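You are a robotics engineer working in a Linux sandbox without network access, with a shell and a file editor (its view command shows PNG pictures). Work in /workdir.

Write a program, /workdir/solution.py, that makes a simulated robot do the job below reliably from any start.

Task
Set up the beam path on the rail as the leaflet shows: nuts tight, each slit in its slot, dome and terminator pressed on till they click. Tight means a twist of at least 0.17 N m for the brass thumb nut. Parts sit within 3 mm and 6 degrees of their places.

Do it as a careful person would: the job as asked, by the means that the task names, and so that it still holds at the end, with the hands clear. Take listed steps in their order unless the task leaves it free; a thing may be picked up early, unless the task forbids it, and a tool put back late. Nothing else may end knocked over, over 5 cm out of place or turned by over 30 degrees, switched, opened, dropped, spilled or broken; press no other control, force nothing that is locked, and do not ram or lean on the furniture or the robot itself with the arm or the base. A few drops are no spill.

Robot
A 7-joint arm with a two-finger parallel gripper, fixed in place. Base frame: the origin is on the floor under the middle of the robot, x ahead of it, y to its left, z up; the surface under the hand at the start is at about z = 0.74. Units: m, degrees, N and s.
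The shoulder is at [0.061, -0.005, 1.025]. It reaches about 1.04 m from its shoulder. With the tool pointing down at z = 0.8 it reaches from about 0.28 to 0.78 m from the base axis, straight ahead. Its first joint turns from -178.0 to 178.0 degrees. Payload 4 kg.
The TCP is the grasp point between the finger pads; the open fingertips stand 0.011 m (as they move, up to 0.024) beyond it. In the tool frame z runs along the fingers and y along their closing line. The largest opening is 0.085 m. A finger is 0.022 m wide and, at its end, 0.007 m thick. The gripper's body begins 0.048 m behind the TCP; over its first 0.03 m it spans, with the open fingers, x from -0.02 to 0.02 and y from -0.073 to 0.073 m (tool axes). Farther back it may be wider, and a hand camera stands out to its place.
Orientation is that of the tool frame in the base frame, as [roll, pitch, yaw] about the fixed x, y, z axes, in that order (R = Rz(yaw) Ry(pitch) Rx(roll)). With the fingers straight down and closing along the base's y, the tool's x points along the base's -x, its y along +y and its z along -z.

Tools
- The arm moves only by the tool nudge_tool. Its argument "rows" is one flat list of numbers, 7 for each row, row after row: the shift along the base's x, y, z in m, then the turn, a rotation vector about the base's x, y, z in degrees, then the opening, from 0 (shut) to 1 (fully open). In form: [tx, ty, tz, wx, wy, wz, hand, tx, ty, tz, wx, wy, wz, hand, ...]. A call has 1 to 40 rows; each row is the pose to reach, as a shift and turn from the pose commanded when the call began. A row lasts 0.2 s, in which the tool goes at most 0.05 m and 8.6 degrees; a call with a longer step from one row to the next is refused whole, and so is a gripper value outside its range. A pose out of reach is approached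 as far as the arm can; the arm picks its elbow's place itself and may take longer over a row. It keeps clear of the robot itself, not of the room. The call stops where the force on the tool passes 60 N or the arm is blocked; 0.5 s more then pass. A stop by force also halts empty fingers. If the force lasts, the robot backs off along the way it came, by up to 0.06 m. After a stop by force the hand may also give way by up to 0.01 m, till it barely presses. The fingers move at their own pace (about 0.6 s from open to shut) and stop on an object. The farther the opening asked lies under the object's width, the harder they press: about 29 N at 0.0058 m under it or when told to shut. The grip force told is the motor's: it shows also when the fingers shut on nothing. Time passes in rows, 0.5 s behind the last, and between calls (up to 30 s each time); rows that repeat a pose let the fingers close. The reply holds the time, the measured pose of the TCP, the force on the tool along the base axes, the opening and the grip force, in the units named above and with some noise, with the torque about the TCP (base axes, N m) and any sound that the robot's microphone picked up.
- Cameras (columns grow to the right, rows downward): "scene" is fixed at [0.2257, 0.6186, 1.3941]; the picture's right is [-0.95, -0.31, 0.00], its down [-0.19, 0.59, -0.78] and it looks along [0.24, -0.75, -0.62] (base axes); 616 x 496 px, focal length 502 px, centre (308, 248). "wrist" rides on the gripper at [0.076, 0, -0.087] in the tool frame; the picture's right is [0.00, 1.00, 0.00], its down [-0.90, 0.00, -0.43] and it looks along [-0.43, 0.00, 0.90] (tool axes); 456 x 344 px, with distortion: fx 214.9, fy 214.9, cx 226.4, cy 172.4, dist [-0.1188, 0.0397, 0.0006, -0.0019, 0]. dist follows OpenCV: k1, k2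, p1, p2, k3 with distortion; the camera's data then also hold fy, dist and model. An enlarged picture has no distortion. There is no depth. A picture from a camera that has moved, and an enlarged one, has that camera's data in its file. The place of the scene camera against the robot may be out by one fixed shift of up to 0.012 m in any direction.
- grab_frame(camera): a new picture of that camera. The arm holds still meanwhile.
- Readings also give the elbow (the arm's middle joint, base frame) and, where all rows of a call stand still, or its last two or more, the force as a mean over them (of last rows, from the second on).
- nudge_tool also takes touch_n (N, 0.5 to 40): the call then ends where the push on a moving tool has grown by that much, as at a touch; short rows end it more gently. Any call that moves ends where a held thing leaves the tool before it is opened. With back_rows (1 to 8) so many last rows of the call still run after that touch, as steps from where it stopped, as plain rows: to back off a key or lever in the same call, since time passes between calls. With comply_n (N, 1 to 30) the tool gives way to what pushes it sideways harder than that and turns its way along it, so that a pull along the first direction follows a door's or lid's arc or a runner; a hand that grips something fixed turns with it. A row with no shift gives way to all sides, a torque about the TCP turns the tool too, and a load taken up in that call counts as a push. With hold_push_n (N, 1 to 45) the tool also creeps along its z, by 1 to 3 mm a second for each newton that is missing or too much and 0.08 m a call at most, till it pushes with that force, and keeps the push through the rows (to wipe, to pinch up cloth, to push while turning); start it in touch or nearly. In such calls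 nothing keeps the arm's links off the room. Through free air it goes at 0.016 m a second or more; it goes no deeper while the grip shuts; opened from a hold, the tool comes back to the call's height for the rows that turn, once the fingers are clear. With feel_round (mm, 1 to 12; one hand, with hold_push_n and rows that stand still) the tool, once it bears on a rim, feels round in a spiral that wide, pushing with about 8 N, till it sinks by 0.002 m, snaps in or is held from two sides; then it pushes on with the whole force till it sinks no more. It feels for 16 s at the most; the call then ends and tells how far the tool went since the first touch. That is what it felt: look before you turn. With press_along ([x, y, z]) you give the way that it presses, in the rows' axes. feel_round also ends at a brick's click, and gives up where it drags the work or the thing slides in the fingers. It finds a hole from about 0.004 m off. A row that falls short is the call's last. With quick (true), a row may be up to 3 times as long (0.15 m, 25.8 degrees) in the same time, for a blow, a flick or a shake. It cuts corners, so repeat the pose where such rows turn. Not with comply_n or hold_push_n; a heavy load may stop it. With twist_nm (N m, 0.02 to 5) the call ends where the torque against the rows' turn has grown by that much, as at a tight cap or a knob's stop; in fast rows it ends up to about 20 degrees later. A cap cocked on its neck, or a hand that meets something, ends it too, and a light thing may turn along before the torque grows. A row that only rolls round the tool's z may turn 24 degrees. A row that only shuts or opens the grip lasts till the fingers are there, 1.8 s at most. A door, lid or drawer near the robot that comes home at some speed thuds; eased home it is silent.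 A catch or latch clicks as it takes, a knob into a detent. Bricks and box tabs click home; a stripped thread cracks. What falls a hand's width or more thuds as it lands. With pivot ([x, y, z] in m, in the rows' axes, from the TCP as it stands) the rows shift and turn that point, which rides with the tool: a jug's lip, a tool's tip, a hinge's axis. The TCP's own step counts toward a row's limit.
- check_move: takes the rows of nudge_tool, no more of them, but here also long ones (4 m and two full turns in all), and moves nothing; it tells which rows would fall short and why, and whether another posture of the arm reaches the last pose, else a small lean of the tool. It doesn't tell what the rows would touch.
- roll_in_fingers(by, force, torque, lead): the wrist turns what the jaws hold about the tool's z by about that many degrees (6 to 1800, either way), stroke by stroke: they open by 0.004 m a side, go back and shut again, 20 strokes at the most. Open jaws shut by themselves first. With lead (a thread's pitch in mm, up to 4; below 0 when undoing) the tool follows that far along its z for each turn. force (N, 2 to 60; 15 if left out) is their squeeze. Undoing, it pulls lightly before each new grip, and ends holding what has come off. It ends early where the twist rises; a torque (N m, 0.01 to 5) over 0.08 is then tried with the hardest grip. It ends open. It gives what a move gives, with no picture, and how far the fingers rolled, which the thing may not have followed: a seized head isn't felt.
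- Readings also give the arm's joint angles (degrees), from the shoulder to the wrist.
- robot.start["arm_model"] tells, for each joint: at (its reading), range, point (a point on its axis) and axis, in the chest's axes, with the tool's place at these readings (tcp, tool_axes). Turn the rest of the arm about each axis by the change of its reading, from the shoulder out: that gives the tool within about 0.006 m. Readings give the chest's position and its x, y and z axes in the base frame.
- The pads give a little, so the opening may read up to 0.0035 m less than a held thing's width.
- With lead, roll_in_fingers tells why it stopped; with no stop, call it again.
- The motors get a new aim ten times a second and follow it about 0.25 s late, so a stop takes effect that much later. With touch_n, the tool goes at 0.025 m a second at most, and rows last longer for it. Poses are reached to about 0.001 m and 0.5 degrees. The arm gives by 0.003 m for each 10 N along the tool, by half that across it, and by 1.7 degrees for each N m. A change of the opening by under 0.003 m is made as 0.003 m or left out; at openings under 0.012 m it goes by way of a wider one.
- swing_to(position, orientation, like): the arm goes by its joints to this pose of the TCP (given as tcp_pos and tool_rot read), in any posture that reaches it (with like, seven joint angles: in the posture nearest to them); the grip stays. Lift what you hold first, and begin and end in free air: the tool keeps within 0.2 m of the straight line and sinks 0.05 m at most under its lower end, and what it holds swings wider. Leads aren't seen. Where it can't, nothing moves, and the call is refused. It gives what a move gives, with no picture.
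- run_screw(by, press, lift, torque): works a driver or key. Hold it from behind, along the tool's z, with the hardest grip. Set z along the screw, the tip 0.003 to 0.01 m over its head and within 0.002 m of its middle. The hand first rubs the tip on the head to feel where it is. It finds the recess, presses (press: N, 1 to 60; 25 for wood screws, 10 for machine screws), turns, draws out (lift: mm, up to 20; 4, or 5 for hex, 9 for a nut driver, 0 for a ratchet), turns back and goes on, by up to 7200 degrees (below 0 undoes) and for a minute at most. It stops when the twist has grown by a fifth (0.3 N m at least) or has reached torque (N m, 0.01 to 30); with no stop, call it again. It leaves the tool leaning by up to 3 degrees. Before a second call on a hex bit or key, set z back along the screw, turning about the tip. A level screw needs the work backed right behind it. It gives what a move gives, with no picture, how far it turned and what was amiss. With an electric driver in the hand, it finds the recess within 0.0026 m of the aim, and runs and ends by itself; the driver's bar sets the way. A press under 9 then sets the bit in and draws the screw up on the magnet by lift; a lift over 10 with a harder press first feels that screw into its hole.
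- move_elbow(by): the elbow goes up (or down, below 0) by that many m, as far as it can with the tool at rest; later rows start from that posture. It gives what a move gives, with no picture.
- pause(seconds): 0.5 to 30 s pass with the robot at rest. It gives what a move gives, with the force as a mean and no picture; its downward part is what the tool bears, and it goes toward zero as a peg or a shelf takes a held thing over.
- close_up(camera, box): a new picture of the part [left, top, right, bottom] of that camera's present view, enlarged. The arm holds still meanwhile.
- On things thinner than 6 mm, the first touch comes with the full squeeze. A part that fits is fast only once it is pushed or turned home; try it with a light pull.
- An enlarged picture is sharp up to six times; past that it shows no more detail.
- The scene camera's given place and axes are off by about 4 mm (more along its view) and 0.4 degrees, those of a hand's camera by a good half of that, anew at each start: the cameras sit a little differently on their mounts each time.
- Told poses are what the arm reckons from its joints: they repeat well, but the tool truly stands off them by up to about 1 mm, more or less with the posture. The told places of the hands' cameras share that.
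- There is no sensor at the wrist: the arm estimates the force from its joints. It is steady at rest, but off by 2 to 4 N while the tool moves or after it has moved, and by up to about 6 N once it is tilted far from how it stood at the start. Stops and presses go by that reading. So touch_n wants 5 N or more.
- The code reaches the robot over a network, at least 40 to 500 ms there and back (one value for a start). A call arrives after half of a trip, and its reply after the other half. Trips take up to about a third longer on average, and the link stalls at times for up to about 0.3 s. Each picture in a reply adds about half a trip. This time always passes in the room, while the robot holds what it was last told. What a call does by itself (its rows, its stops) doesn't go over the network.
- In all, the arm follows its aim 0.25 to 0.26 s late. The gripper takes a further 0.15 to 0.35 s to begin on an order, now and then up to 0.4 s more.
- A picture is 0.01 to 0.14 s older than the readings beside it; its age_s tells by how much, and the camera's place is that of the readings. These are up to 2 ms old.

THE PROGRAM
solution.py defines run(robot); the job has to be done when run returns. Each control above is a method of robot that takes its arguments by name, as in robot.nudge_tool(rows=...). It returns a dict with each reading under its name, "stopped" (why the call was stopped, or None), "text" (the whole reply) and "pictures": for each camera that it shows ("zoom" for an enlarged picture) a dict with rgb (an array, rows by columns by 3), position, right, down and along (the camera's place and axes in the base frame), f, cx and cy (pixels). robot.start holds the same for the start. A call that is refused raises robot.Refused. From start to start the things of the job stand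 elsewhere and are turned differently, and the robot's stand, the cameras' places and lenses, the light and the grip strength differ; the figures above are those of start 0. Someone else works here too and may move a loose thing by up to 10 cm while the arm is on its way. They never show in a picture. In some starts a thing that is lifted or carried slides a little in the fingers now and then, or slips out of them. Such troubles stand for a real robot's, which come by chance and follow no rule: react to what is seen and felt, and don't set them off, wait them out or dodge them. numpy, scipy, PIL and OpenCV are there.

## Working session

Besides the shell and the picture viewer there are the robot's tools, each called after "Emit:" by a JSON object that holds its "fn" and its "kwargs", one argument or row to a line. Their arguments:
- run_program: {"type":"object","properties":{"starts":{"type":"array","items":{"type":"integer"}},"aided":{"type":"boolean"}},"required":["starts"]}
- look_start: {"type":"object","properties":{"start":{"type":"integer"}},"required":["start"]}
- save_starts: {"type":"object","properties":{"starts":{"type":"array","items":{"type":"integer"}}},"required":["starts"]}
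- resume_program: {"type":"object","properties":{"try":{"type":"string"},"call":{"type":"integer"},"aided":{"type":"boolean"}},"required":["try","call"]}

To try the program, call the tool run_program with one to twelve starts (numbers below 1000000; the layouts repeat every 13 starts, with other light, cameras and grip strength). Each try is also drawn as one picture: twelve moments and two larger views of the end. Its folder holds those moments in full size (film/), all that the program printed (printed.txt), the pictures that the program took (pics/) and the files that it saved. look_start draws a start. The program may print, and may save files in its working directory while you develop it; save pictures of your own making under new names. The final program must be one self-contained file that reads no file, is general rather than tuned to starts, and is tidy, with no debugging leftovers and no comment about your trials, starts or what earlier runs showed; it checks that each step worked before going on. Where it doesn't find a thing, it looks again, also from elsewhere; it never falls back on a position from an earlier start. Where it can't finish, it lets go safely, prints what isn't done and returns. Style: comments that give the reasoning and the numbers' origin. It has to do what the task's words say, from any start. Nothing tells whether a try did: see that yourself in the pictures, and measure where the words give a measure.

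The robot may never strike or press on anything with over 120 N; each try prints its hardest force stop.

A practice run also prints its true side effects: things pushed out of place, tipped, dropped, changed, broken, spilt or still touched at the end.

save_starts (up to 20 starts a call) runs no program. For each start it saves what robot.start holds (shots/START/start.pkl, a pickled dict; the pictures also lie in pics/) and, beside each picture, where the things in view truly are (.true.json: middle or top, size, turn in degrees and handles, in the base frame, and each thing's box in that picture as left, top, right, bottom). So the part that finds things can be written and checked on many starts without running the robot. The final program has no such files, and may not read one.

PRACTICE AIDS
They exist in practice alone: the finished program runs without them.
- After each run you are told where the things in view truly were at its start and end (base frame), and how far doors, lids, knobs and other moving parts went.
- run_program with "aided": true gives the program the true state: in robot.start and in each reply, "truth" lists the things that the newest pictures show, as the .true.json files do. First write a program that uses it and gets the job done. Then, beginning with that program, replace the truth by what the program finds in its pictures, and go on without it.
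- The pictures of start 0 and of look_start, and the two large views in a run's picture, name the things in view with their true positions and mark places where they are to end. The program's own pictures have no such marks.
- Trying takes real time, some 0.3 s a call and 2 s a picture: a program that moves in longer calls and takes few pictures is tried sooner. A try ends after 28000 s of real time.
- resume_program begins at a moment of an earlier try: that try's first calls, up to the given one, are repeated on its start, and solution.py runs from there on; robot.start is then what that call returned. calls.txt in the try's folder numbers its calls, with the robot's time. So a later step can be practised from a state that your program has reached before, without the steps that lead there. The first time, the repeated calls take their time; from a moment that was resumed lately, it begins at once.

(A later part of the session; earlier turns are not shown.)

```bash
cd /workdir; cat dev/src/f_world.py
```

```text
# ------------------------------------------------------------------ the wrist camera

class Eyes:
    """Takes pictures with the wrist camera, and finds places to take them from."""

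    def __init__(self, arm):
        self.arm, self.mount = arm, Mount(2.3 * MM, 0.25)
        self.lens = arm.robot.start["pictures"]["wrist"]
        self.in_tool = inverse(arm.tool) @ camera_pose(self.lens)
        self.size = np.array(self.lens["rgb"].shape[1::-1])
        self.station, self.shift = arm.tool, np.zeros(3)

    def _view(self, picture):
        if max(apart(self.station, self.arm.tool)) > 0.5 or apart(self.station, self.arm.tool)[0] > 0.002:
            self.station, self.shift = self.arm.tool, np.zeros(3)
        return View(picture, self.mount, [self.arm.hand], self.shift)

    def wide(self):
        return self._view(self.arm.call("grab_frame", camera="wrist")["pictures"]["wrist"])

    def close(self, point, width, across=0.0, down=0.0):
        """An enlarged picture that is some metres wide at a point, shifted by across and down (m) from it."""
        q = apply(inverse(self.arm.tool @ self.in_tool @ self.mount.error), point) + [across, down, 0]
        xy = q[:2] / max(q[2], 0.05)
        middle = xy / (1 + 0.11 * min(xy @ xy, 1)) * self.lens["f"] + [self.lens["cx"], self.lens["cy"]]    # barrel lens
        half = self.size / 2 * np.clip(width / np.linalg.norm(q) * self.lens["f"] / self.size[0], 1 / 6, 0.95)
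        middle = np.clip(middle, half, self.size - half)
        box = np.r_[middle - half, middle + half].round(1).tolist()
        return self._view(self.arm.call("close_up", camera="wrist", box=box)["pictures"]["zoom"])

    def stations(self, point, distance, count, room, blinds):
        """Tool poses from which the camera sees a point steeply, clear of the fingers, and from different sides."""
        aim = self.in_tool[:3, :3] @ unit(np.array([0, -0.2, 1]))
        leans = [np.zeros(3)] + [turn(UP, a) @ [np.radians(t), 0, 0] for t in (14, 28) for a in range(0, 360, 45)]
        R = np.array([leaning(lean, yaw) for lean in leans for yaw in range(0, 360, 20)])
        tools = np.array([pose(point - r @ (self.in_tool[:3, 3] + distance * aim), r) for r in R])
        rays = R @ aim
        cost = strain(tools) + ((angle_between(rays, -UP) - 28) / 8) ** 2 + (angle_between(R[:, :, 2], -UP) / 30) ** 2
        chosen, crowding = [], angle_between(R[:, :, 0], self.arm.tool[:3, 0]) / 120
        while len(chosen) < count and np.isfinite(cost.min()):
            k = np.argmin(cost + crowding)
            cost[k] = np.inf
            if (room.gap(hand_at(tools[k], WIDE_OPEN), 0.03) >= 0.03
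                    and not hidden_by(blinds, point[None] + 0.015 * UP, apply(tools[k], self.in_tool[:3, 3]))[0]):
                crowding = crowding * bool(chosen) + (np.maximum(48 - angle_between(rays, rays[k]), 0) / 10) ** 2
                chosen.append(tools[k])
        return sorted(chosen, key=lambda tool: abs(wrist_roll(posture(tool)[0]) - self.arm.joints[6]))


def table_colour(views):
    """The colour of the commonest pale, even surface at the bench's height within the arm's reach."""
    ground = np.array([turn(UP, a) @ [r, 0, TABLE] for r in np.arange(0.35, 0.8, 0.02) for a in range(0, 360, 2)])
    colours = []
    for view in views:
        pixels = view.project(ground)
        pixels = pixels[view.inside(pixels, 30) & ~hidden_by(view.hand, ground, view.eye)]
        change = np.hypot(*(np.abs(sample(g, pixels)).mean(1) for g in view.gradient))
        colours.append(sample(cv2.blur(view.rgb, (3, 3)), pixels)[change < 2.5])
    colours = np.vstack(colours).astype(float)
    colour = np.median(colours[colours.sum(1) > np.percentile(colours.sum(1), 60)], 0)
    for _ in range(3):
        colour = np.median(colours[np.abs(colours / colour - 1).max(1) < 0.12], 0)
    return colour


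# ------------------------------------------------------------------ what lies where

# In the order in which they are looked for: what is found first can't be mistaken for what follows.
LARGE = {"teal": 1, "silver": 1, "detector": 1, "stage": 1, "screen": 1}
SMALL = {"red": 1, "blue": 1, "green": 1, "purple": 1, "orange": 2, "powder": 1, "dome": 1, "yellow": 1, "nut": 4,
         "terminator": 1, "white": 1}
# Likeness: a right pose scores over 0.43 from close by; a right part in a wrong pose, 0.2 to 0.4.
SURE, POSSIBLE = 0.43, 0.22


class Bench:
    """What is known of the things on the bench, and the ways to look at them."""

    def __init__(self, arm):
        self.arm, self.eyes = arm, Eyes(arm)
        self.rail = self.tray = self.mat = self.bare_table = None
        self.furniture, self.loose, self.mounted, self.last_seen = [], [], [], {}

    def things(self, *but):
        return [t for t in [self.rail, self.tray, self.mat] + self.mounted + self.loose if t not in but]

    def room(self, *but):
        return Room(self.things(*but) + self.furniture)

    def missing(self, kind):
        held = [self.arm.held] if self.arm.held else []
        return {**LARGE, **SMALL}[kind] - sum(t.name == kind for t in self.loose + self.mounted + held)

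    def forget(self, thing):
        self.last_seen[thing.name] = thing.centre
        for group in (self.loose, self.mounted):
            if thing in group:
                group.remove(thing)

    def overview(self):
        """Sweep the camera high over the bench, ever farther round, till the large things are found."""
        arm, views = self.arm, []
        arm.line(shifted(arm.tool, max(1.15 - arm.tool[2, 3], 0) * UP))
        side = 1 if arm.tool[1, 3] > 0 else -1
        for azimuths in ((60, 30, 0, -30, -60), (-90, -120), (90, 120)):
            for azimuth in np.multiply(azimuths, side):
                # Leaning out by 36 degrees, the picture runs from the robot's foot to the leaflet's top.
                arm.swing(flat_pose(*SHOULDER[:2], 0, azimuth) @ pose((0.44, 0, 1.22), leaning((0, -np.radians(36), 0), 180)))
                views.append(self.eyes.wide())
            self.eyes.mount.table_colour = table_colour(views)
            maps, found = Maps(views, (-0.6, -1.05), (1.1, 1.05), 6 * MM), []
            for kind in ("rail", "tray", "mat", "leaflet"):
                found.append(find_upright(kind, maps, views, [TABLE + RAIL_HEIGHT * MM * (kind == "rail")], found))
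            log("overview", [(t.name, round(t.likeness, 2), t.T[:2, 3], round(heading(t.T[:3, 0]))) for t in found])  # dev
            if min(t.likeness for t in found) > POSSIBLE:
                self.rail, self.tray, self.mat, leaflet = found
                self.furniture = [Thing("easel", SHAPES["easel"], leaflet.T)]
                self.furniture += [Thing(kind, SHAPES[kind], self.tray.T) for kind in ("cart", "basket")]
                bare = ndimage.distance_transform_edt(ndimage.median_filter(maps.get("table", 0), 3) > 0.55) * maps.step
                self.bare_table = np.stack(np.broadcast_arrays(maps.xs, maps.ys[:, None], TABLE, bare), -1)[::3, ::3].reshape(-1, 4)
                return views
        raise Trouble("the rail, the two trays and the leaflet were not all found")

    def survey(self):
        """Find everything, and how the camera truly sits on the hand."""
        views = self.overview()
        places = sorted([(self.tray.centre, 0.22), (self.mat.centre, 0.17)], key=lambda p: np.linalg.norm(p[0] - self.arm.tool[:3, 3]))
        scans = [self.scan(*place) for place in places]
        views += scans[0] + scans[1]
        # Known to lie flat on the bench, these three fix the camera's height as well.
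        for reaches in ((5, 4, 3, 2), (1.4, 1, 0.7, 0.5)):
            fit([Tether(t, (8, 8, 0.05), (0.03, 0.03, 2)) for t in self.things()], views, reaches, mounts=[self.eyes.mount])
        log("mount", mm(self.eyes.mount.error[:3, 3]), np.degrees(to_twist(self.eyes.mount.error)[3:]))  # dev
        for (centre, half), scan in sorted(zip(places, scans), key=lambda pair: pair[0][1]):
            self.take_stock(scan, centre, half + 0.05, SMALL if half > 0.2 else LARGE)
        for thing in list(self.loose):
            if thing in self.loose and thing.likeness < SURE and thing.name in SMALL:
                self.inspect(thing)

    def scan(self, centre, half):
        """Enlarged pictures of a square of the bench, from three sides."""
        def tiles(size):                    # 35 mm of overlap: every part shows whole, or nearly, in one
            count = math.ceil((2 * half - 0.035) / (size - 0.035))
            return (np.arange(count) - (count - 1) / 2) * min(size - 0.035, 2 * half / count)

        width, views, room = min(0.24, 3 * half), [], self.room()
        for tool in self.eyes.stations(centre, 0.36 if half > 0.08 else 0.26, 3, room, self.furniture + [self.rail]):
            try:
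                self.arm.travel(tool, room, WIDE_OPEN)
            except Trouble:
                log("no way to a station")  # dev
                continue
            views += [self.eyes.close(centre, width, across, down) for across in tiles(width) for down in tiles(0.754 * width)]
        if len(by_station(views)) < 2:
            raise Trouble("a place on the bench can't be seen from two sides")
        return views

    def confirm(self, thing, views):
        """Refit a thing that should still rest where it was, and tell whether it does."""
        trial, others = thing.at(thing.T), self.things(thing)
        fit([Tether(trial, (1.5, 1.5, 0.4), (1.5, 1.5, 3))], views, (2.2, 1.4, 0.9, 0.6, 0.45), others)
        score = likeness(trial, views, others)
        log("confirm", thing.name, "was", thing.likeness, "now", score, "moved", mm(trial.centre - thing.centre), apart(trial.T, thing.T)[1])  # dev
        snap("confirm %s %.2f" % (thing.name, score), views[0], [trial], others)  # dev
        if score > 0.7 * min(thing.likeness, SURE):
            thing.T = trial.T
            return True
        return False

    def take_stock(self, views, centre, half, kinds):
        """Check the parts known to lie in a scanned square, and look in it for the missing ones."""
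        def shown(thing):
            return [v for v in closest_views(views, thing.centre, thing.shape.radius) if v.shows(thing.centre, 0.01)]

        for thing in list(self.loose):
            if len(shown(thing)) >= 2 and not self.confirm(thing, shown(thing)):
                self.forget(thing)
        low, high = np.r_[centre[:2] - half, TABLE + 0.003], np.r_[centre[:2] + half, TABLE + 0.11]
        maps, votes, new = Maps(views, low, high, 2.5 * MM), Votes(views, low, high), []
        for kind in (kind for kind in kinds if self.missing(kind)):
            if kind in LARGE:
                found = [find_large(kind, maps, views, self.things())]
            else:
                spare = 4 if kind in ("white", "terminator") else 1     # their colours are common ones
                found = [best_pose(kind, spot, views, self.things())
                         for spot in votes.peaks(MARK.get(kind, kind), self.things(), self.missing(kind) + spare)]
            log("  candidates", kind, [round(t.likeness, 2) for t in found])  # dev
            for thing in sorted(found, key=lambda t: -t.likeness):
                if self.missing(kind) and thing.likeness > POSSIBLE and all(
                        np.linalg.norm(thing.centre - t.centre) > 0.011 for t in self.loose if t.name == kind):
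                    self.loose.append(thing)
                    new.append(thing)
        for thing in new:                   # with the neighbours known, what they hide no longer counts against a pose
            thing.likeness = likeness(thing, closest_views(views, thing.centre, 0.03), self.things())
            if thing.name in SMALL and thing.likeness < SURE + 0.07:
                again = best_pose(thing.name, apply(thing.T, mark_of(thing.name)), views, self.things(thing))
                if again.likeness > thing.likeness:
                    thing.T, thing.likeness = again.T, again.likeness
            corners = apply(thing.T, thing.shape.corners)
            if sum(any(v.inside(v.project(corners), 0).mean() > 0.7 for v in group) for group in by_station(views)) < 2:
                thing.likeness = min(thing.likeness, SURE - 0.05)       # a part cut off by the frames may fit by chance
            log("found", thing.name, thing.likeness, thing.centre, "tilt", round(angle_between(thing.T[:3, 2], UP)))  # dev
            snap("found %s %.2f" % (thing.name, thing.likeness), (closest_views(views, thing.centre, 0.03) or views)[0], [thing], self.things())  # dev

    def inspect(self, thing):
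        """Work out a part's pose anew, from close by."""
        centre = thing.centre
        views = self.scan(centre, thing.shape.radius + 0.012)
        self.forget(thing)
        self.take_stock(views, centre, thing.shape.radius + 0.03, [thing.name])

    def hunt(self, kind):
        """Look for a missing part: round where it was last seen, then ever farther off."""
        start = self.last_seen.get(kind, self.mat.centre if kind in LARGE else self.tray.centre)
        spots = self.bare_table[(self.bare_table[:, 3] > 0.02) & (np.hypot(*self.bare_table[:, :2].T) < 0.85), :3]
        spots = np.vstack([np.r_[start[:2], TABLE], self.rail.centre, self.tray.centre, self.mat.centre, spots])
        centre = spots[0]
        while self.missing(kind) and len(spots):
            log("hunt", kind, centre)  # dev
            try:
                centre = np.r_[centre[:2], TABLE + 0.02]
                self.take_stock(self.scan(centre, 0.15), centre, 0.19, {**LARGE, **SMALL})
            except Trouble:
                pass
            spots = spots[np.linalg.norm((spots - centre)[:, :2], axis=1) > 0.18]
            if len(spots):
                centre = spots[np.linalg.norm(spots - start, axis=1).argmin()]
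            if any(t.name == kind for t in self.loose):
                return

    def free_spots(self, near):
        """Bare places on the bench, well within reach and far from other things: the best first."""
        spots = self.bare_table[(self.bare_table[:, 3] > 0.045) & (np.abs(np.hypot(*self.bare_table[:, :2].T) - 0.53) < 0.17), :3]
        clear = np.min([t.distance(spots + 0.01 * UP) for t in self.room().things], 0)
        cost = np.maximum(0.1 - clear, 0) / 0.01 + np.linalg.norm(spots - near, axis=1) / 0.1 + np.abs(np.hypot(*spots[:, :2].T) - 0.53) / 0.05
        while len(spots):
            spot = spots[cost.argmin()]
            yield spot
            far = np.linalg.norm(spots - spot, axis=1) > 0.1
            spots, cost = spots[far], cost[far]

    def refit_rail(self, views, others=()):
        """Fit the rail and all that is mounted on it as one body; tell whether it was about where it should be."""
        group = [self.rail] + self.mounted
        whole = Thing("rail", Shape.joined([(t.shape, inverse(self.rail.T) @ t.T) for t in group]), self.rail.T)
        others = self.things(*group) + list(others)
        fit([Tether(whole, (1.5, 1.5, 0.3), (0.15, 0.15, 0.5))], views, (2.5, 1.5, 0.9, 0.6, 0.45), others, most=900)
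        support, _ = edge_support(whole, views, others, 0.5 * MM)
        log("rail support", support, "moved", mm(whole.centre - apply(self.rail.T, whole.shape.centre)), apart(whole.T, self.rail.T)[1])  # dev
        if support > 0.25:
            self.move_rail(whole.T)
        return support > 0.25

    def move_rail(self, T):
        change = T @ inverse(self.rail.T)
        for thing in [self.rail] + self.mounted:
            thing.T = change @ thing.T
```

```bash
cd /workdir; cat dev/src/g_plan.py dev/src/h_job.py
```

```text
# ------------------------------------------------------------------ planning grasps

def pinches(kind):
    """Where the pads can hold a part: the axis they close along (0 is x, 1 is y), the width, and the
    flat faces there as (from, to) along the other level axis and (from, to) in height, all in mm."""
    if kind in WINDOWS:
        plate, cap = (8, 8) if kind == "orange" else (2, 4.5)
        return [(1, 30, [(1 - cap, cap - 1, 33, 45), (0.5 - plate, plate - 0.5, 1, 32)]),
                (0, 2 * cap, [(-14, 14, 1 if kind == "orange" else 33, 45)])]
    return {"silver": [(1, 44, [(-14, 14, 20, 48)])], "teal": [(1, 44, [(-14, 14, 20, 48)])],
            "stage": [(0, 47.4, [(-2, 2, 19.5, 29)])], "detector": [(1, 46, [(-14, 14, 30, 59)])],
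            "screen": [(0, 10, [(-4, 4, 26, 49)])], "nut": [(1, 24.8, [(-1, 1, 5.5, 15)])],
            "powder": [(1, 35, [(-1.5, 1.5, 0.5, 13.5)])], "dome": [(1, 24.8, [(-1, 1, 0.5, 15.5)])],
            "terminator": [(1, 15.2, [(-1, 1, 7.5, 24)])]}[kind]


@functools.cache
def symmetries(kind):
    count = 24 if SHAPES[kind].round else 2 if kind in WINDOWS else 1
    return np.array([flat_pose(0, 0, 0, 360 * k / count) for k in range(count)])


@functools.cache
def grasps(kind):
    """Tool poses in a part's frame that hold it, with their widths (mm) and a cost for a poor hold."""
    tools, widths, costs = [], [], []
    for axis, width, faces in pinches(kind):
        closing, level = np.eye(3)[axis], np.eye(3)[1 - axis]
        face = np.array([u * level + z * UP for u0, u1, z0, z1 in faces
                         for u in np.linspace(u0, u1, round(u1 - u0) + 1) for z in np.linspace(z0, z1, round(z1 - z0) + 1)])
        for lean, depth, aside in itertools.product(range(-165, 181, 15), (4.5, 6, 7.5, 9, 11, 14, 18), (0, -4, 4, -8, 8)):
            z = turn(closing, lean) @ -UP
            x, tip = np.cross(closing, z), (face @ z).min() + depth
            middle = (face[face @ z <= tip] @ x).mean() + aside if lean else aside
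            held = face[(face @ z <= tip) & (np.abs(face @ x - middle) <= 10.5)]
            # What keeps the part from swinging between the pads is how far the held patch spreads.
            spread = np.sqrt(held.var(0).sum()) if len(held) > 4 else 0
            if spread > 1.5 and tip < (face @ z).max() + 9:
                position = ((tip - fingertip(width)) * z + middle * x) * MM
                for side in (1, -1) if len(symmetries(kind)) == 1 else (1,):
                    tools.append(pose(position, np.c_[side * x, side * closing, z]))
                    widths.append(width)
                    costs.append(6 / spread + 4 / depth + (aside / 8) ** 2 * 0.5 + min(abs(lean) / 45, 2) * 0.5)
    return np.array(tools), np.array(widths), np.array(costs)


def awkwardness(tools, widths):
    """A cost for tool poses (grasps by copies) from the arm's strain and the hand's lean; infinite into the table."""
    lean = angle_between(tools[..., :3, 2], -UP)
    cost = np.where(lean < 66, (lean / 40) ** 2, np.inf)
    for width in np.unique(widths):
        rows, columns = np.nonzero(np.isfinite(cost) & (widths == width)[:, None])
        some = tools[rows, columns]
        lowest = (some[:, 2, :3] @ hand_shape(round(width)).corners.T).min(1, initial=np.inf) + some[:, 2, 3]
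        cost[rows, columns] += np.where(lowest > TABLE + 0.6 * MM, strain(some), np.inf)
    return cost


class Surroundings:
    """Clearance costs: fingers may all but graze what is heavy, and keep farther from what is loose."""

    def __init__(self, bench, *but, least=1.0):
        self.firm = Room(t for t in bench.room(*but).things if t not in bench.loose)
        self.loose = Room(t for t in bench.loose if t not in but)
        self.least = least

    def cost(self, hands):
        firm, loose = 2.0, 4.0
        for hand in hands:
            firm = min(firm, self.firm.gap(hand, firm * MM) / MM)
            loose = min(loose, self.loose.gap(hand, loose * MM) / MM) if firm > 0.6 else loose
            if firm <= 0.6 or loose < self.least:
                return np.inf
        return 0.3 * (2 - firm) ** 2 + 0.15 * (4 - loose) ** 2


class Move:
    """How to take a part and where to bring it."""

    def __init__(self, cost, grasp, width, goal, pick_opening, place_opening, short):
        self.cost, self.grasp, self.width, self.goal = cost, grasp, width, goal
        self.pick_opening, self.place_opening, self.short = pick_opening, place_opening, short


def plan_move(thing, goals, around, shorts=(0,), goal_costs=0.0, straight=False):
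    """The cheapest grasp that is free both where the part lies and at one of the goals, or None.

    The part may be let go some mm short of its goal (shorts) where it then slides home by itself.
    """
    tools, widths, costs = grasps(thing.name)
    if straight:
        kept = (tools[:, 2, 2] < -0.999) & (np.abs(tools[:, :2, 3]).max(1) < 0.1 * MM)
        tools, widths, costs = tools[kept], widths[kept], costs[kept]
    copies = symmetries(thing.name)
    picks, places = (thing.T @ copies)[None] @ tools[:, None], goals[None] @ tools[:, None]
    pick_costs, place_costs = awkwardness(picks, widths), awkwardness(places, widths) + goal_costs
    itself = Room([thing])

    def pick(tool, width):
        shut = around.cost([hand_at(tool, width)])
        for spare, cost in ((12, 0), (6, 0.7)) if np.isfinite(shut) else ():
            cost += around.cost(hand_at(backed(tool, back), width + spare) for back in (0, 0.012, 0.03, 0.055))
            if np.isfinite(cost) and itself.gap(hand_at(tool, width + spare), MM) >= MM:
                return max(cost, shut), width + spare
        return np.inf, None

    def place(tool, width):
        for short, (spare, cost) in itertools.product(shorts, ((10, 0), (6, 0.3))):
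            cost += around.cost(hand_at(shifted(tool, (short + rise) * MM * UP), width + wider)
                                for rise, wider in ((0, 0), (0, spare), (15, spare), (40, spare)))
            if np.isfinite(cost):
                return cost + 0.2 * short, (width + spare, short * MM)
        return np.inf, None

    def cheapest(check, poses, rough, width, limit):
        found = None
        for k in np.argsort(rough):
            if rough[k] >= limit:
                break
            cost, how = check(poses[k], width)
            if rough[k] + cost < limit:
                limit, found = rough[k] + cost, (rough[k] + cost, k, how)
        return found

    # The rough costs are lower bounds, so clearances need checking only till no grasp can do better.
    best, limit, bounds = None, np.inf, costs + pick_costs.min(1) + place_costs.min(1)
    for g in np.argsort(bounds):
        if bounds[g] >= limit:
            break
        put = cheapest(place, places[g], place_costs[g], widths[g], limit - costs[g] - pick_costs[g].min())
        take = put and cheapest(pick, picks[g], pick_costs[g], widths[g], limit - costs[g] - put[0])
        if take:
            best = Move(costs[g] + put[0] + take[0], copies[take[1]] @ tools[g], widths[g],
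                        goals[put[1]] @ inverse(copies[take[1]]), take[2], *put[2])
            limit = best.cost - 0.15        # a gain smaller than this isn't worth the search
    return best


def level_roll(thing):
    """Turn a round part's frame about its axis till its y lies level, as the pads best close that way."""
    z = thing.T[:3, 2]
    if thing.shape.round and abs(z[2]) < 0.99:
        y = unit(np.cross(UP, z))
        thing.T = pose(thing.T[:3, 3], np.c_[np.cross(y, z), y, z])


def lying_on(thing, others):
    """The loose things that a straight lift of this one would carry along or throw over."""
    def overlap(other, rise):
        return other.shape.depth_in(other.local(apply(thing.T, thing.shape.probes) + rise * MM * UP)).max()

    return [o for o in others if o is not thing and np.linalg.norm(o.centre - thing.centre) < o.shape.radius + thing.shape.radius
            and o.centre[2] > thing.centre[2] and max(overlap(o, rise) for rise in (3, 6, 10, 15, 20)) > max(overlap(o, 0), 0) + 1.8 * MM]


def plan_parking(thing, seat_pose, spot, around, straight):
    """A move that sets a part down on a bare spot so that it can be taken better from there, or None."""
    tools, widths, costs = grasps(thing.name)
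    copies = symmetries(thing.name)
    onward = costs + awkwardness((seat_pose @ copies)[None] @ tools[:, None], widths).min(1)
    usable = np.isfinite(onward) & ((tools[:, 2, 2] < -0.999) | (not straight))
    # A thin slit stands on a 4 mm edge, so it is rather laid down than stood up.
    for rest, _ in sorted(rests(thing.name), key=lambda r: angle_between(r[0][:3, 2], UP) + 100 * (r[1] < 5 and not thing.shape.round)):
        parked = [thing.at(flat_pose(*spot, yaw) @ rest) for yaw in range(0, 360, 360 if thing.shape.round and rest[2, 2] > 0.99 else 30)]
        for part in parked:
            level_roll(part)
        goals = np.array([part.T @ copies for part in parked])
        after = [(onward[usable, None] + awkwardness(poses[None] @ tools[usable, None], widths[usable])).min(initial=30) for poses in goals]
        move = plan_move(thing, goals.reshape(-1, 4, 4), around, (0, 1.5), np.repeat(after, len(copies)))
        if move:
            return move
    return None

# ------------------------------------------------------------------ the job

class Seat:
    """Where a part belongs: a place (mm) on its host, how far above that it first can touch, and how far
    short of it the part may be let go."""

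    def __init__(self, kind, host, place, entry, shorts=(0,)):
        self.kind, self.host, self.T = kind, host, pose(np.multiply(place, MM))
        self.entry, self.shorts, self.part = entry * MM, shorts, None


def seats():
    """The leaflet's steps 2 to 7, in its order."""
    slots = [("silver", x) for x in SLOTS] + [("teal", -x) for x in SLOTS[::-1]]
    colours = "orange", "red", "yellow", "blue", "green", "white", "purple", "orange"
    return ([Seat(kind, "rail", (x, 0, 0), 16.6) for kind, x in STATIONS.items()]
            + [Seat("nut", "rail", (x, STUD_Y, FOOT), 8.6) for x in STATIONS.values()]
            + [Seat(colour, host, (x, 0, 19), 29, (0, 3, 6, 10, 14)) for colour, (host, x) in zip(colours, slots)]
            + [Seat("powder", "stage", (0, 0, 22), 7, (0, 1.5, 3)), Seat("dome", "rail", (LAMP_X, 0, 70), 16),
               Seat("screen", "stage", (0, SOCKET_Y, 8), 19), Seat("terminator", "detector", (0, 0, 63.3), 6.7)])


class Job:
    def __init__(self, robot):
        self.arm = Arm(robot)
        self.bench, self.seats = Bench(self.arm), seats()
        self.eyes = self.bench.eyes

    def host(self, seat):
        return next(t for t in self.bench.things() if t.name == seat.host)

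    def seat_pose(self, seat):
        return self.host(seat).T @ seat.T

    # -- taking

    def plan(self, thing, seat):
        level_roll(thing)
        return plan_move(thing, self.seat_pose(seat) @ symmetries(seat.kind), Surroundings(self.bench, thing),
                         seat.shorts, straight=seat.kind == "nut")

    def plan_parking(self, thing, least=1.0):
        level_roll(thing)
        seat = next(s for s in self.seats if s.kind == thing.name and s.part is None)
        seat_pose = self.bench.rail.T @ pose((STATIONS.get(seat.host, 0) * MM, 0, 0)) @ seat.T
        for spot in itertools.islice(self.bench.free_spots(thing.centre), 2):
            move = plan_parking(thing, seat_pose, spot, Surroundings(self.bench, thing, least=least), thing.name == "nut")
            if move:
                return move
        return None

    def take(self, thing, move):
        """Look at a part once more from just above, grasp it and lift it."""
        arm, bench = self.arm, self.bench
        log("take", thing.name, "cost", move.cost, "lean in part", round(angle_between(move.grasp[:3, 2], -UP)), "lean", round(angle_between((thing.T @ move.grasp)[:3, 2], -UP)), "tip", mm(backed(move.grasp, -fingertip(move.width) * MM)[:3, 3]), move.pick_opening, move.place_opening, move.short)  # dev
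        arm.travel(backed(thing.T @ move.grasp, 0.055), bench.room(), move.pick_opening)
        before = thing.T
        if not bench.confirm(thing, [self.eyes.close(thing.centre, 3.2 * thing.shape.radius + 0.02)]):
            bench.forget(thing)
            raise Trouble(f"the {thing.name} part is not as it was")
        if apart(before, thing.T)[0] > 2.5 * MM or apart(before, thing.T)[1] > 6:
            raise Trouble(f"the {thing.name} part has shifted")
        grasp = thing.T @ move.grasp
        arm.line(backed(grasp, 0.045))
        touched = arm.feel(grasp, step=2 * MM)
        log("  at grasp: touched", touched, mm(arm.tool[:3, 3] - grasp[:3, 3]), apart(arm.tool, grasp)[1], "joints", arm.joints, "force", arm.force)  # dev
        if touched and apart(arm.tool, grasp)[0] > 2 * MM:
            arm.line(backed(grasp, 0.055))
            bench.forget(thing)
            raise Trouble(f"the fingers met something on their way to the {thing.name} part")
        held = thing.at(inverse(arm.tool) @ thing.T)
        arm.fingers(0)
        log("  width", arm.opening, "of", move.width, "force", arm.force)  # dev
        bench.forget(thing)
        if not move.width - 4.5 < arm.opening < move.width + 1.5:
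            arm.fingers(max(move.pick_opening, arm.opening + 6))
            arm.line(backed(grasp, 0.055))
            raise Trouble(f"the fingers did not close properly on the {thing.name} part")
        arm.held, arm.grip = held, arm.opening
        if arm.feel(shifted(arm.aim, 0.022 * UP), 12, 3 * MM):
            log("  stopped in the lift", arm.text)  # dev

    # -- putting

    def measure_held(self, view):
        """Fit the held part in a picture. The pads square it up, but it can slide and swing between them."""
        arm, others, results = self.arm, self.bench.things(), []
        pads = backed(arm.tool, -0.016)
        starts = itertools.product((0, -5, 5), (0, 5, -5, 10), (0, -12, 12, -25, 25))
        for x, z, swing in starts:
            load = arm.load.at(pads @ pose((x * MM, 0, z * MM), turn((0, 1, 0), swing)) @ inverse(pads) @ arm.load.T)
            fit([Tether(load, (1.5, 1, 1.5), (1, 4, 1.5), pads)], [view], (2.5, 1.5, 0.9, 0.6, 0.45), others, most=300)
            results.append((likeness(load, [view], others), load))
            if len(results) == 1 and results[0][0] > SURE:
                break
        score, load = max(results, key=lambda result: result[0])
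        log("  held", load.name, score, "first", results[0][0], "change in tool", mm((load.centre - arm.load.centre) @ arm.tool[:3, :3]), Rotation.from_matrix(arm.tool[:3, :3].T @ load.T[:3, :3] @ arm.held.T[:3, :3].T).as_rotvec(degrees=True))  # dev
        arm.held.T, arm.held.likeness = inverse(arm.tool) @ load.T, score

    def over(self, goal, rise):
        """The tool pose that holds the part so far above a goal."""
        return shifted(goal @ inverse(self.arm.held.T), rise * UP)

    def let_go(self, opening):
        """Open the fingers and rise clear. The part is taken to stay where it was held."""
        arm = self.arm
        part, arm.held = arm.load, None
        part.likeness = SURE
        arm.fingers(opening)
        arm.line(shifted(arm.aim, 0.05 * UP), 0.015)
        return part

    def park(self, move):
        arm = self.arm
        arm.travel(self.over(move.goal, 0.03), self.bench.room())
        self.measure_held(self.eyes.close(arm.load.centre, 3 * arm.held.shape.radius + 0.02))
        arm.line(self.over(move.goal, 0.012))
        arm.feel(self.over(move.goal, move.short - 1.5 * MM * (move.short == 0)), 6, 1 * MM)
        log("  parked at", mm(arm.load.T[:3, 3] - move.goal[:3, 3]), arm.force)  # dev
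        part = self.let_go(move.place_opening)
        part.T = move.goal
        self.bench.loose.append(part)

    def insert(self, seat, move):
        """Bring the held part over its seat, line it up by pictures, and lower it till it touches."""
        arm, bench, host = self.arm, self.bench, self.host(seat)
        in_host = inverse(host.T) @ move.goal
        # The first look is from above the tube's lamp, the highest thing on the rail, in case the rail was moved.
        high = max(bench.rail.T[2, 3] + 0.1 - move.goal[2, 3], seat.entry + 0.02)
        arm.travel(self.over(move.goal, high), bench.room())
        view = self.eyes.close((arm.load.centre + move.goal[:3, 3]) / 2, 0.22)
        self.measure_held(view)
        if not bench.refit_rail([view], [arm.load]):
            raise Trouble("the rail is not where it was")
        snap("high", view, [arm.load, bench.rail] + bench.mounted)  # dev
        arm.line(self.over(host.T @ in_host, seat.entry + 0.006))
        view = self.eyes.close(arm.load.T[:3, 3], 2.4 * arm.held.shape.radius + 0.045)
        self.measure_held(view)
        bench.refit_rail([view], [arm.load])
        snap("low", view, [arm.load, bench.rail] + bench.mounted)  # dev
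        goal = host.T @ in_host
        arm.line(self.over(goal, seat.entry + 0.003))
        log("  lined up", mm(host.local(arm.load.T[:3, 3]) - in_host[:3, 3]), "joints", arm.joints, "force", arm.force)  # dev
        touched = arm.feel(self.over(goal, move.short - 0.008 * (move.short == 0)), 8, 1.2 * MM)
        log("  touched", touched, "off seat", mm(host.local(arm.load.T[:3, 3]) - in_host[:3, 3]), "force", arm.force, arm.stopped)  # dev
        return touched

    def check(self, seat, part):
        """Look whether a part that was let go sits in its seat."""
        bench, goal = self.bench, self.seat_pose(seat)
        goal = min(goal @ symmetries(seat.kind), key=lambda T: apart(T, part.T)[1])
        view = self.eyes.close(apply(goal, part.shape.centre), 2.4 * part.shape.radius + 0.045)
        part.T = goal
        bench.refit_rail([view], [part])
        part.T = goal = min(self.seat_pose(seat) @ symmetries(seat.kind), key=lambda T: apart(T, part.T)[1])
        fit([Tether(part, (0.7, 0.7, 1.5), 1.0)], [view], (2.2, 1.4, 0.9, 0.6, 0.45), bench.things())
        part.likeness = likeness(part, [view], bench.things())
        log("  check", part.name, part.likeness, "off seat", mm((part.T - goal)[:3, 3] @ bench.rail.T[:3, :3]), apart(part.T, goal)[1])  # dev
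        snap("check %s %.2f" % (part.name, part.likeness), view, [part, bench.rail] + bench.mounted)  # dev
        seat.part = part
        bench.mounted.append(part)

    def screw_down(self):
        arm = self.arm
        part, arm.held = arm.load, None
        for _ in range(4):
            arm.call("roll_in_fingers", by=1800, lead=1.0, torque=0.25)
            log("  roll", arm.text.replace("\n", " ; "))  # dev
            if arm.stopped:
                break
        arm.asked, arm.aim = arm.opening, arm.tool
        arm.line(shifted(arm.aim, 0.05 * UP), 0.015)
        return part

    def mount(self, seat):
        bench = self.bench
        while seat.part is None:
            if not any(t.name == seat.kind for t in bench.loose):
                bench.hunt(seat.kind)
            parts = [t for t in bench.loose if t.name == seat.kind]
            plans = [(move.cost, k, move) for k, thing in enumerate(parts) for move in [self.plan(thing, seat)] if move]
            if plans:
                _, k, move = min(plans)
                self.take(parts[k], move)
                self.insert(seat, move)
                part = self.screw_down() if seat.kind == "nut" else self.let_go(move.place_opening)
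                self.check(seat, part)
            else:
                move = self.plan_parking(parts[0])
                self.take(parts[0], move)
                self.park(move)
```

```bash
cd /workdir; cat dev/dev.py dev/x1.py dev/build.py dev/off.py; ls runs; ls dev
```

```text
# development hooks: logging, overlays, snapshots (never part of the final program)
import pickle as _pickle, time as _time, os as _os
np.set_printoptions(precision=3, suppress=True, linewidth=200)
_LOG = dict(calls=0, t0=_time.time(), clock=0.0, n=0, dir='.')
def log(*a):
    with open(_LOG['dir'] + '/log.txt', 'a') as f:
        print('[%d %.0fs]' % (_LOG['calls'], _time.time() - _LOG['t0']), *[('%.3g' % x if isinstance(x, float) else x) for x in a], file=f)
def mm(x): return np.round(np.asarray(x) / MM, 1)
def overlay(v, things, others=(), sc=1, label=''):
    im = cv2.resize(v.rgb[..., ::-1], None, fx=sc, fy=sc, interpolation=cv2.INTER_CUBIC)
    for t in things:
        for tr in traces_of(t, [v], list(others) + list(things), 1500):
            tr.measure(max(0.35 * MM, 0.7 * v.pixel_size(t.centre)))
            for q, f in zip(tr.pixels, tr.found): cv2.circle(im, tuple(np.round(((q + 0.5) * sc - 0.5) * 16).astype(int)), 12, (0, 255, 0) if f > 0.4 else (0, 0, 255), -1, cv2.LINE_AA, 4)
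    cv2.putText(im, label, (3, 12), 0, 0.45, (0, 255, 255), 1); return im
def snap(label, v, things, others=()):
    _LOG['n'] += 1
    cv2.imwrite(_LOG['dir'] + '/o%03d_%02d_%s.jpg' % (_LOG['calls'], _LOG['n'] % 100, label.split()[0]), overlay(v, things, others, label='%d %s' % (_LOG['calls'], label)), [1, 88])
def sheet(ims, cols, out='/workdir/pics/m.png'):
    h = max(i.shape[0] for i in ims); w = max(i.shape[1] for i in ims); M = np.zeros((-(-len(ims) // cols) * h, cols * w, 3), np.uint8)
    for k, i in enumerate(ims): M[k // cols * h:k // cols * h + i.shape[0], k % cols * w:k % cols * w + i.shape[1]] = i
    cv2.imwrite(out, M)
class Recorder:
    def __init__(s, robot):
        s.robot, s.start, s.Refused = robot, robot.start, robot.Refused
        s.f = open('calls.pkl', 'ab'); _pickle.dump(('start', {}, robot.start), s.f); s.f.flush()
    def __getattr__(s, name):
        def call(**a):
            try: r = getattr(s.robot, name)(**a)
            except s.Refused as e:
                log('REFUSED', name, e); _pickle.dump((name, a, str(e)), s.f); s.f.flush(); raise
            _LOG['calls'] += 1; _pickle.dump((name, a, r), s.f); s.f.flush()
            with open('calls.log', 'a') as f:
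                print(_LOG['calls'], name, {k: (len(v) // 7 if k == 'rows' else np.round(v, 3).tolist() if not isinstance(v, str) else v) for k, v in a.items()}, '|', r.get('text', '').replace('\n', ' ; ') if name not in ('close_up', 'grab_frame') else '', file=f)
            return r
        return call
def save_state(job, tag):
    b = job.bench; ts = lambda L: [(t.name, t.T, t.likeness) for t in L]
    _pickle.dump(dict(fixed=ts([b.rail, b.tray, b.mat]), furniture=ts(b.furniture), loose=ts(b.loose), mounted=ts(b.mounted), last=b.last_seen, bare=b.bare_table,
                      seats=[b.mounted.index(s.part) if s.part in b.mounted else None for s in job.seats], mount=(job.eyes.mount.error, job.eyes.mount.table_colour), lens=job.eyes.lens, in_tool=job.eyes.in_tool, asked=job.arm.asked, calls=_LOG['calls']),
                 open(_LOG['dir'] + '/state%03d.pkl' % _LOG['calls'], 'wb'))
    log('STATE', tag)
def load_state(robot, path):
    d = _pickle.load(open(path, 'rb'))
    def ts(L):
        out = [Thing(n, SHAPES[n], T) for n, T, _ in L]
        for t, x in zip(out, L): t.likeness = x[2]
        return out
    start = robot.start
    if 'tcp_pos' not in start:
        f = open(_os.path.dirname(path) + '/calls.pkl', 'rb'); R = []
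        try:
            while True: R.append(_pickle.load(f)[2])
        except EOFError: pass
        R = [r for r in R if not isinstance(r, str)]; first = int(open(_os.path.dirname(path) + '/first.txt').read()) if _os.path.exists(_os.path.dirname(path) + '/first.txt') else 0
        start = [r for r in R[:d['calls'] - first + 1] if 'tcp_pos' in r][-1]
    open(_LOG['dir'] + '/first.txt', 'w').write(str(d['calls']))
    robot.start = {**start, 'pictures': {'wrist': d['lens']}}
    job = Job(robot); b = job.bench
    b.rail, b.tray, b.mat = ts(d['fixed']); b.furniture, b.loose, b.mounted, b.last_seen, b.bare_table = ts(d['furniture']), ts(d['loose']), ts(d['mounted']), d['last'], d['bare']
    for s, k in zip(job.seats, d['seats']): s.part = None if k is None else b.mounted[k]
    job.eyes.mount.error, job.eyes.mount.table_colour = d['mount']; job.eyes.in_tool = d['in_tool']; job.arm.asked = d['asked']; _LOG['calls'] = d['calls']
    return job
def run(robot):
    job=load_state(Recorder(robot),'/workdir/runs/010_start0/state160.pkl')
    for seat in job.seats[4:6]:
        save_state(job,seat.kind);job.mount(seat)
    save_state(job,'end')
# usage: build.py final | build.py dev [extra.py ...]   -> /workdir/solution.py
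import sys,glob,re
src=[open(f).read().strip('\n') for f in sorted(glob.glob('/workdir/dev/src/*.py'))]
s='\n\n\n'.join(src)+'\n'
if sys.argv[1]=='final':
    s=''.join(l for l in s.splitlines(True) if not l.rstrip().endswith('# dev'))
else:
    s+='\n\n'+open('/workdir/dev/dev.py').read()+''.join('\n'+open(f).read() for f in sys.argv[2:])
compile(s,'solution.py','exec');open('/workdir/solution.py','w').write(s);print(len(s.splitlines()),'lines')
# offline helpers: exec the sources and dev hooks
import sys,glob,json,os,pickle,time
for _f in sorted(glob.glob('/workdir/dev/src/*.py'))+['/workdir/dev/dev.py']: exec(compile(open(_f).read(),_f,'exec'))
os.makedirs('/tmp/off',exist_ok=True);_LOG['dir']='/tmp/off'
def calls(run):
    out=[];f=open(glob.glob(f'/workdir/runs/{run}*')[0]+'/calls.pkl','rb')
    while True:
        try: out.append(pickle.load(f))
        except EOFError: return out
class Replay:
    class Refused(Exception): pass
    class End(BaseException): pass
    def __init__(s,run,at=0):
        s.c=calls(run);s.start=s.c[0][2];s.k=at
    def __getattr__(s,name):
        def call(**a):
            s.k+=1
            if s.k>=len(s.c): raise s.End('end of record')
            n,b,r=s.c[s.k]
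            if n!=name: raise s.End(f'call {s.k}: recorded {n}, asked {name}')
            if isinstance(r,str): raise s.Refused(r)
            _LOG['calls']+=1
            return r
        return call
def views_of(run,mount=None,kinds=('grab_frame','close_up')):
    rb=Replay(run);arm=Arm(rb);eyes=Eyes(arm);V=[]
    if mount: eyes.mount=mount
    for k,(n,a,r) in enumerate(rb.c[1:],1):
        if isinstance(r,str): continue
        if 'tcp_pos' in r: arm._read(r)
        if n in kinds:
            v=eyes._view(list(r['pictures'].values())[0]);v.k=k;v.tool=arm.tool;V.append(v)
    return V,eyes
002_start0
003_start0
004_start0
005_start0
005_start1
005_start7
006_start10
006_start11
006_start12
006_start2
006_start3
006_start4
006_start5
006_start6
006_start8
006_start9
007_start0
007_start6
007_start9
009_start13
009_start14
009_start15
009_start18
010_start0
011_start0
build.py
dev.py
dims2.pkl
found0.pkl
found1.pkl
found10.pkl
found11.pkl
found12.pkl
found2.pkl
found3.pkl
found4.pkl
found5.pkl
found6.pkl
found7.pkl
found8.pkl
found9.pkl
lay.py
mini.py
mont.py
off.py
pm.py
prof1.py
src
src_v0
t1.pkl
t1.py
t10.py
t11.py
t12.py
t13.py
t14.py
t1b.pkl
t1b.py
t1c.pkl
t1c.py
t2.pkl
t2.py
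t20.py
t21.py
t3.py
t4.pkl
t4.py
t4b.pkl
t5.py
t6.py
t7.py
t8.py
t9.py
x1.py
x_close.py
x_collect.py
x_sweep.py
```

View /workdir/start0/pics/000_scene.png

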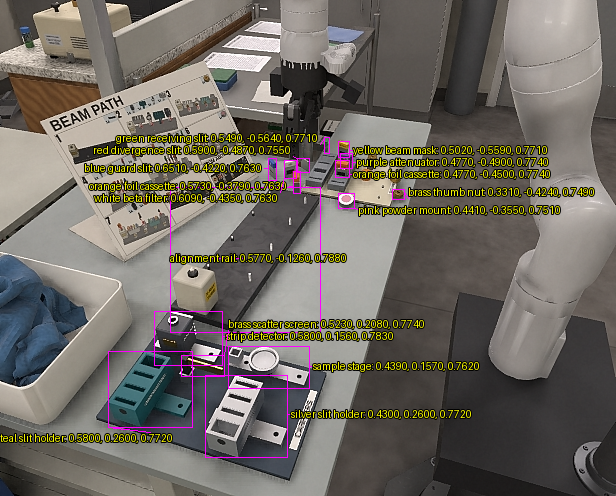

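```bash
cd /workdir; ls pics | head -80; cat dev/mont.py
```

```text
f0.png
f1.png
f10.png
f11.png
f12.png
f2.png
f3.png
f4.png
f5.png
f6.png
f7.png
f8.png
f9.png
m.png
m0.png
m1.png
m2.png
import sys,cv2,numpy as np
# usage: mont.py out cols scale files...
out,cols,sc=sys.argv[1],int(sys.argv[2]),float(sys.argv[3])
ims=[cv2.imread(f) for f in sys.argv[4:]]
ims=[cv2.resize(i,None,fx=sc,fy=sc,interpolation=cv2.INTER_CUBIC if sc>1 else cv2.INTER_AREA) for i in ims]
h=max(i.shape[0] for i in ims);w=max(i.shape[1] for i in ims)
rows=(len(ims)+cols-1)//cols
M=np.zeros((rows*h,cols*w,3),np.uint8)
for k,i in enumerate(ims):
    M[k//cols*h:k//cols*h+i.shape[0],k%cols*w:k%cols*w+i.shape[1]]=i
    cv2.putText(M,sys.argv[4+k].split('/')[-1][:-4],(k%cols*w+3,k//cols*h+12),0,0.4,(0,255,255),1)
cv2.imwrite(out,M)
```

```bash
cd /workdir; cat runs/011_start0/log.txt | cut -c1-420; cat runs/011_start0/printed.txt | tail -30 | cut -c1-400
```

```text
[160 209s] STATE nut
[160 210s] take nut cost 2.29 lean in part 0 lean 1 tip [0. 0. 4.] 36.8 34.8 0
[162 215s]   elbow 0.0592 [-53.9  55.9  21.2  58.7 -18.   68.3 -76.7]
[163 216s] confirm nut was 0.696 now 0.703 moved [-0.2  0.7 -0. ] 0.725
[165 219s]   at grasp: touched False [ 0.1  0.3 -0.8] 0.335 joints [-53.2  60.   21.2  61.1 -18.8  62.3 -76.8] force [ 0.8 -0.2  1. ]
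[166 221s]   width 25 of 24.8 force [ 0.5 -0.5  0.8]
[170 235s]   held nut 0.649 first 0.649 change in tool [-1.   0.8  1.4] [ 0.189 -0.724  0.006]
[170 235s] rail support 0.74 moved [-0.  -2.9  0.1] 0.0768
[172 238s]   held nut 0.667 first 0.667 change in tool [-0.4  0.1  0.4] [0.096 0.035 0.016]
[172 238s] rail support 0.903 moved [ 0.4 -0.4 -0. ] 0.118
[173 239s]   lined up [-0.   0.8 11.5] joints [-19.7  42.8 -26.2  97.7  24.6  44.2  22.9] force [-0.4 -0.6  1.6]
[174 243s]   touched True off seat [-1.   0.3  7. ] force [0.5 0.2 2.5] stopped in row 9: the force on the tool changed by as much as was asked; the commanded pose now lies on the row's line, as far along as the tool got
[175 338s]   roll clock: 380.4 ; tcp_pos: [0.5431, -0.0208, 0.8021] ; tool_rot: [179.9, 0.9, 150.4] ; force: [1.0, 0.3, 1.0] ; mean force: [0.95, 0.23, 0.89] ; moment: [-0.03, 0.22, -0.11] ; grip_width: 0.0374 ; grasp_force: 0.1 ; joint angles: [28.5, 49.0, 51.2, 99.8, -46.5, 53.8, -167.7] ; elbow: [0.3461, 0.147, 1.297] ; chest position: [0.0001, -0.0, 1.0247] ; chest axes: [[1.0, 0.0, 0.0], [0.0, 1.0, 0.0], [0.0, 0
[176 435s]   roll clock: 452.4 ; tcp_pos: [0.5432, -0.0205, 0.8006] ; tool_rot: [-179.3, 1.1, 150.5] ; force: [-0.6, 1.1, -0.1] ; mean force: [-0.67, 1.09, -0.04] ; moment: [-0.19, -0.13, -0.11] ; grip_width: 0.0374 ; grasp_force: 0.2 ; joint angles: [30.4, 50.6, 54.1, 99.6, -48.2, 55.2, -166.8] ; elbow: [0.347, 0.1588, 1.2879] ; chest position: [0.0001, -0.0, 1.0247] ; chest axes: [[1.0, 0.0, 0.0], [0.0, 1.0, 0.0], 
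[177 489s]   roll clock: 491.0 ; tcp_pos: [0.5427, -0.0201, 0.8006] ; tool_rot: [-179.7, -1.1, -88.8] ; force: [0.4, 0.0, 0.9] ; mean force: [0.54, -0.09, 1.01] ; moment: [0.02, -0.03, 0.01] ; grip_width: 0.0371 ; grasp_force: 0.1 ; joint angles: [13.8, 41.9, 24.4, 98.8, -21.9, 43.7, -67.8] ; elbow: [0.3359, 0.062, 1.3358] ; chest position: [0.0001, -0.0, 1.0247] ; chest axes: [[1.0, 0.0, 0.0], [0.0, 1.0, 0.0], [0.0,
[179 491s] rail support 0.817 moved [-0.7  1.5  0. ] 0.0533
[179 491s]   check nut 0.692 off seat [-0.5  0.3  0.5] 0.741
[179 491s] STATE nut
[179 492s] take nut cost 2.29 lean in part 0 lean 1 tip [0. 0. 4.] 36.8 34.8 0
[181 496s]   elbow 0.0169 [-48.6  47.   19.5  78.1 -16.2  58.5 -50.1]
[182 497s] confirm nut was 0.68 now 0.679 moved [-0.4  0.4 -0.1] 0.97
[184 500s]   at grasp: touched False [ 0.1 -0.  -0.9] 0.376 joints [-48.2  51.2  18.9  81.4 -17.4  50.5 -49.4] force [ 0.4 -0.1  2.2]
[185 501s]   width 25 of 24.8 force [ 0.2 -0.1  1.4]
[188 512s]   held nut 0.563 first 0.563 change in tool [-1.1  0.7  1.5] [ 0.043 -0.397  0.005]
[188 512s] rail support 0.776 moved [-0.5  0.2 -0. ] 0.0402
[190 515s]   held nut 0.648 first 0.648 change in tool [-0.1 -0.   0.8] [0.042 0.515 0.007]
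[190 515s] rail support 0.918 moved [ 0.3 -0.  -0.1] 0.0356
[191 516s]   lined up [ 0.  -0.1 11.2] joints [-11.3  40.6   4.6  95.8  -4.5  43.7 -46. ] force [0.6 0.8 1.9]
[192 520s]   touched True off seat [-0.3  0.4  6.8] force [-0.8  0.5  2.6] stopped in row 9: the force on the tool changed by as much as was asked; the commanded pose now lies on the row's line, as far along as the tool got
[193 607s]   roll clock: 583.7 ; tcp_pos: [0.5368, -0.1172, 0.8021] ; tool_rot: [-179.6, -0.1, 135.4] ; force: [-0.3, 0.2, -0.7] ; mean force: [-0.26, 0.12, -0.73] ; moment: [-0.12, -0.02, -0.08] ; grip_width: 0.0378 ; grasp_force: 0.0 ; joint angles: [17.8, 51.5, 54.0, 97.0, -47.9, 57.9, -171.0] ; elbow: [0.3791, 0.094, 1.283] ; chest position: [0.0001, -0.0, 1.0247] ; chest axes: [[1.0, 0.0, 0.0], [0.0, 1.0, 0.0], 
[194 700s]   roll clock: 655.1 ; tcp_pos: [0.5368, -0.1177, 0.7999] ; tool_rot: [179.7, -0.5, 144.9] ; force: [0.3, 0.8, 1.5] ; mean force: [0.31, 0.83, 1.32] ; moment: [-0.06, -0.03, -0.04] ; grip_width: 0.0378 ; grasp_force: 0.1 ; joint angles: [16.8, 51.5, 53.2, 96.9, -48.2, 57.9, -161.0] ; elbow: [0.3803, 0.0891, 1.283] ; chest position: [0.0001, -0.0, 1.0247] ; chest axes: [[1.0, 0.0, 0.0], [0.0, 1.0, 0.0], [0.0
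[195 772s]   roll clock: 707.3 ; tcp_pos: [0.5364, -0.1174, 0.7999] ; tool_rot: [179.9, 0.6, -30.6] ; force: [0.4, 0.8, -0.1] ; mean force: [0.32, 0.82, -0.08] ; moment: [-0.03, 0.0, -0.04] ; grip_width: 0.0374 ; grasp_force: 0.0 ; joint angles: [-9.8, 41.6, 6.8, 95.6, -6.6, 43.8, -11.0] ; elbow: [0.3348, -0.0532, 1.339] ; chest position: [0.0001, -0.0, 1.0247] ; chest axes: [[1.0, 0.0, 0.0], [0.0, 1.0, 0.0], [0.0, 0
[197 775s] rail support 0.87 moved [-0.  -0.4 -0.1] 0.0491
[197 775s]   check nut 0.661 off seat [-0.4  0.3  0.7] 0.277
[197 775s] STATE end
```

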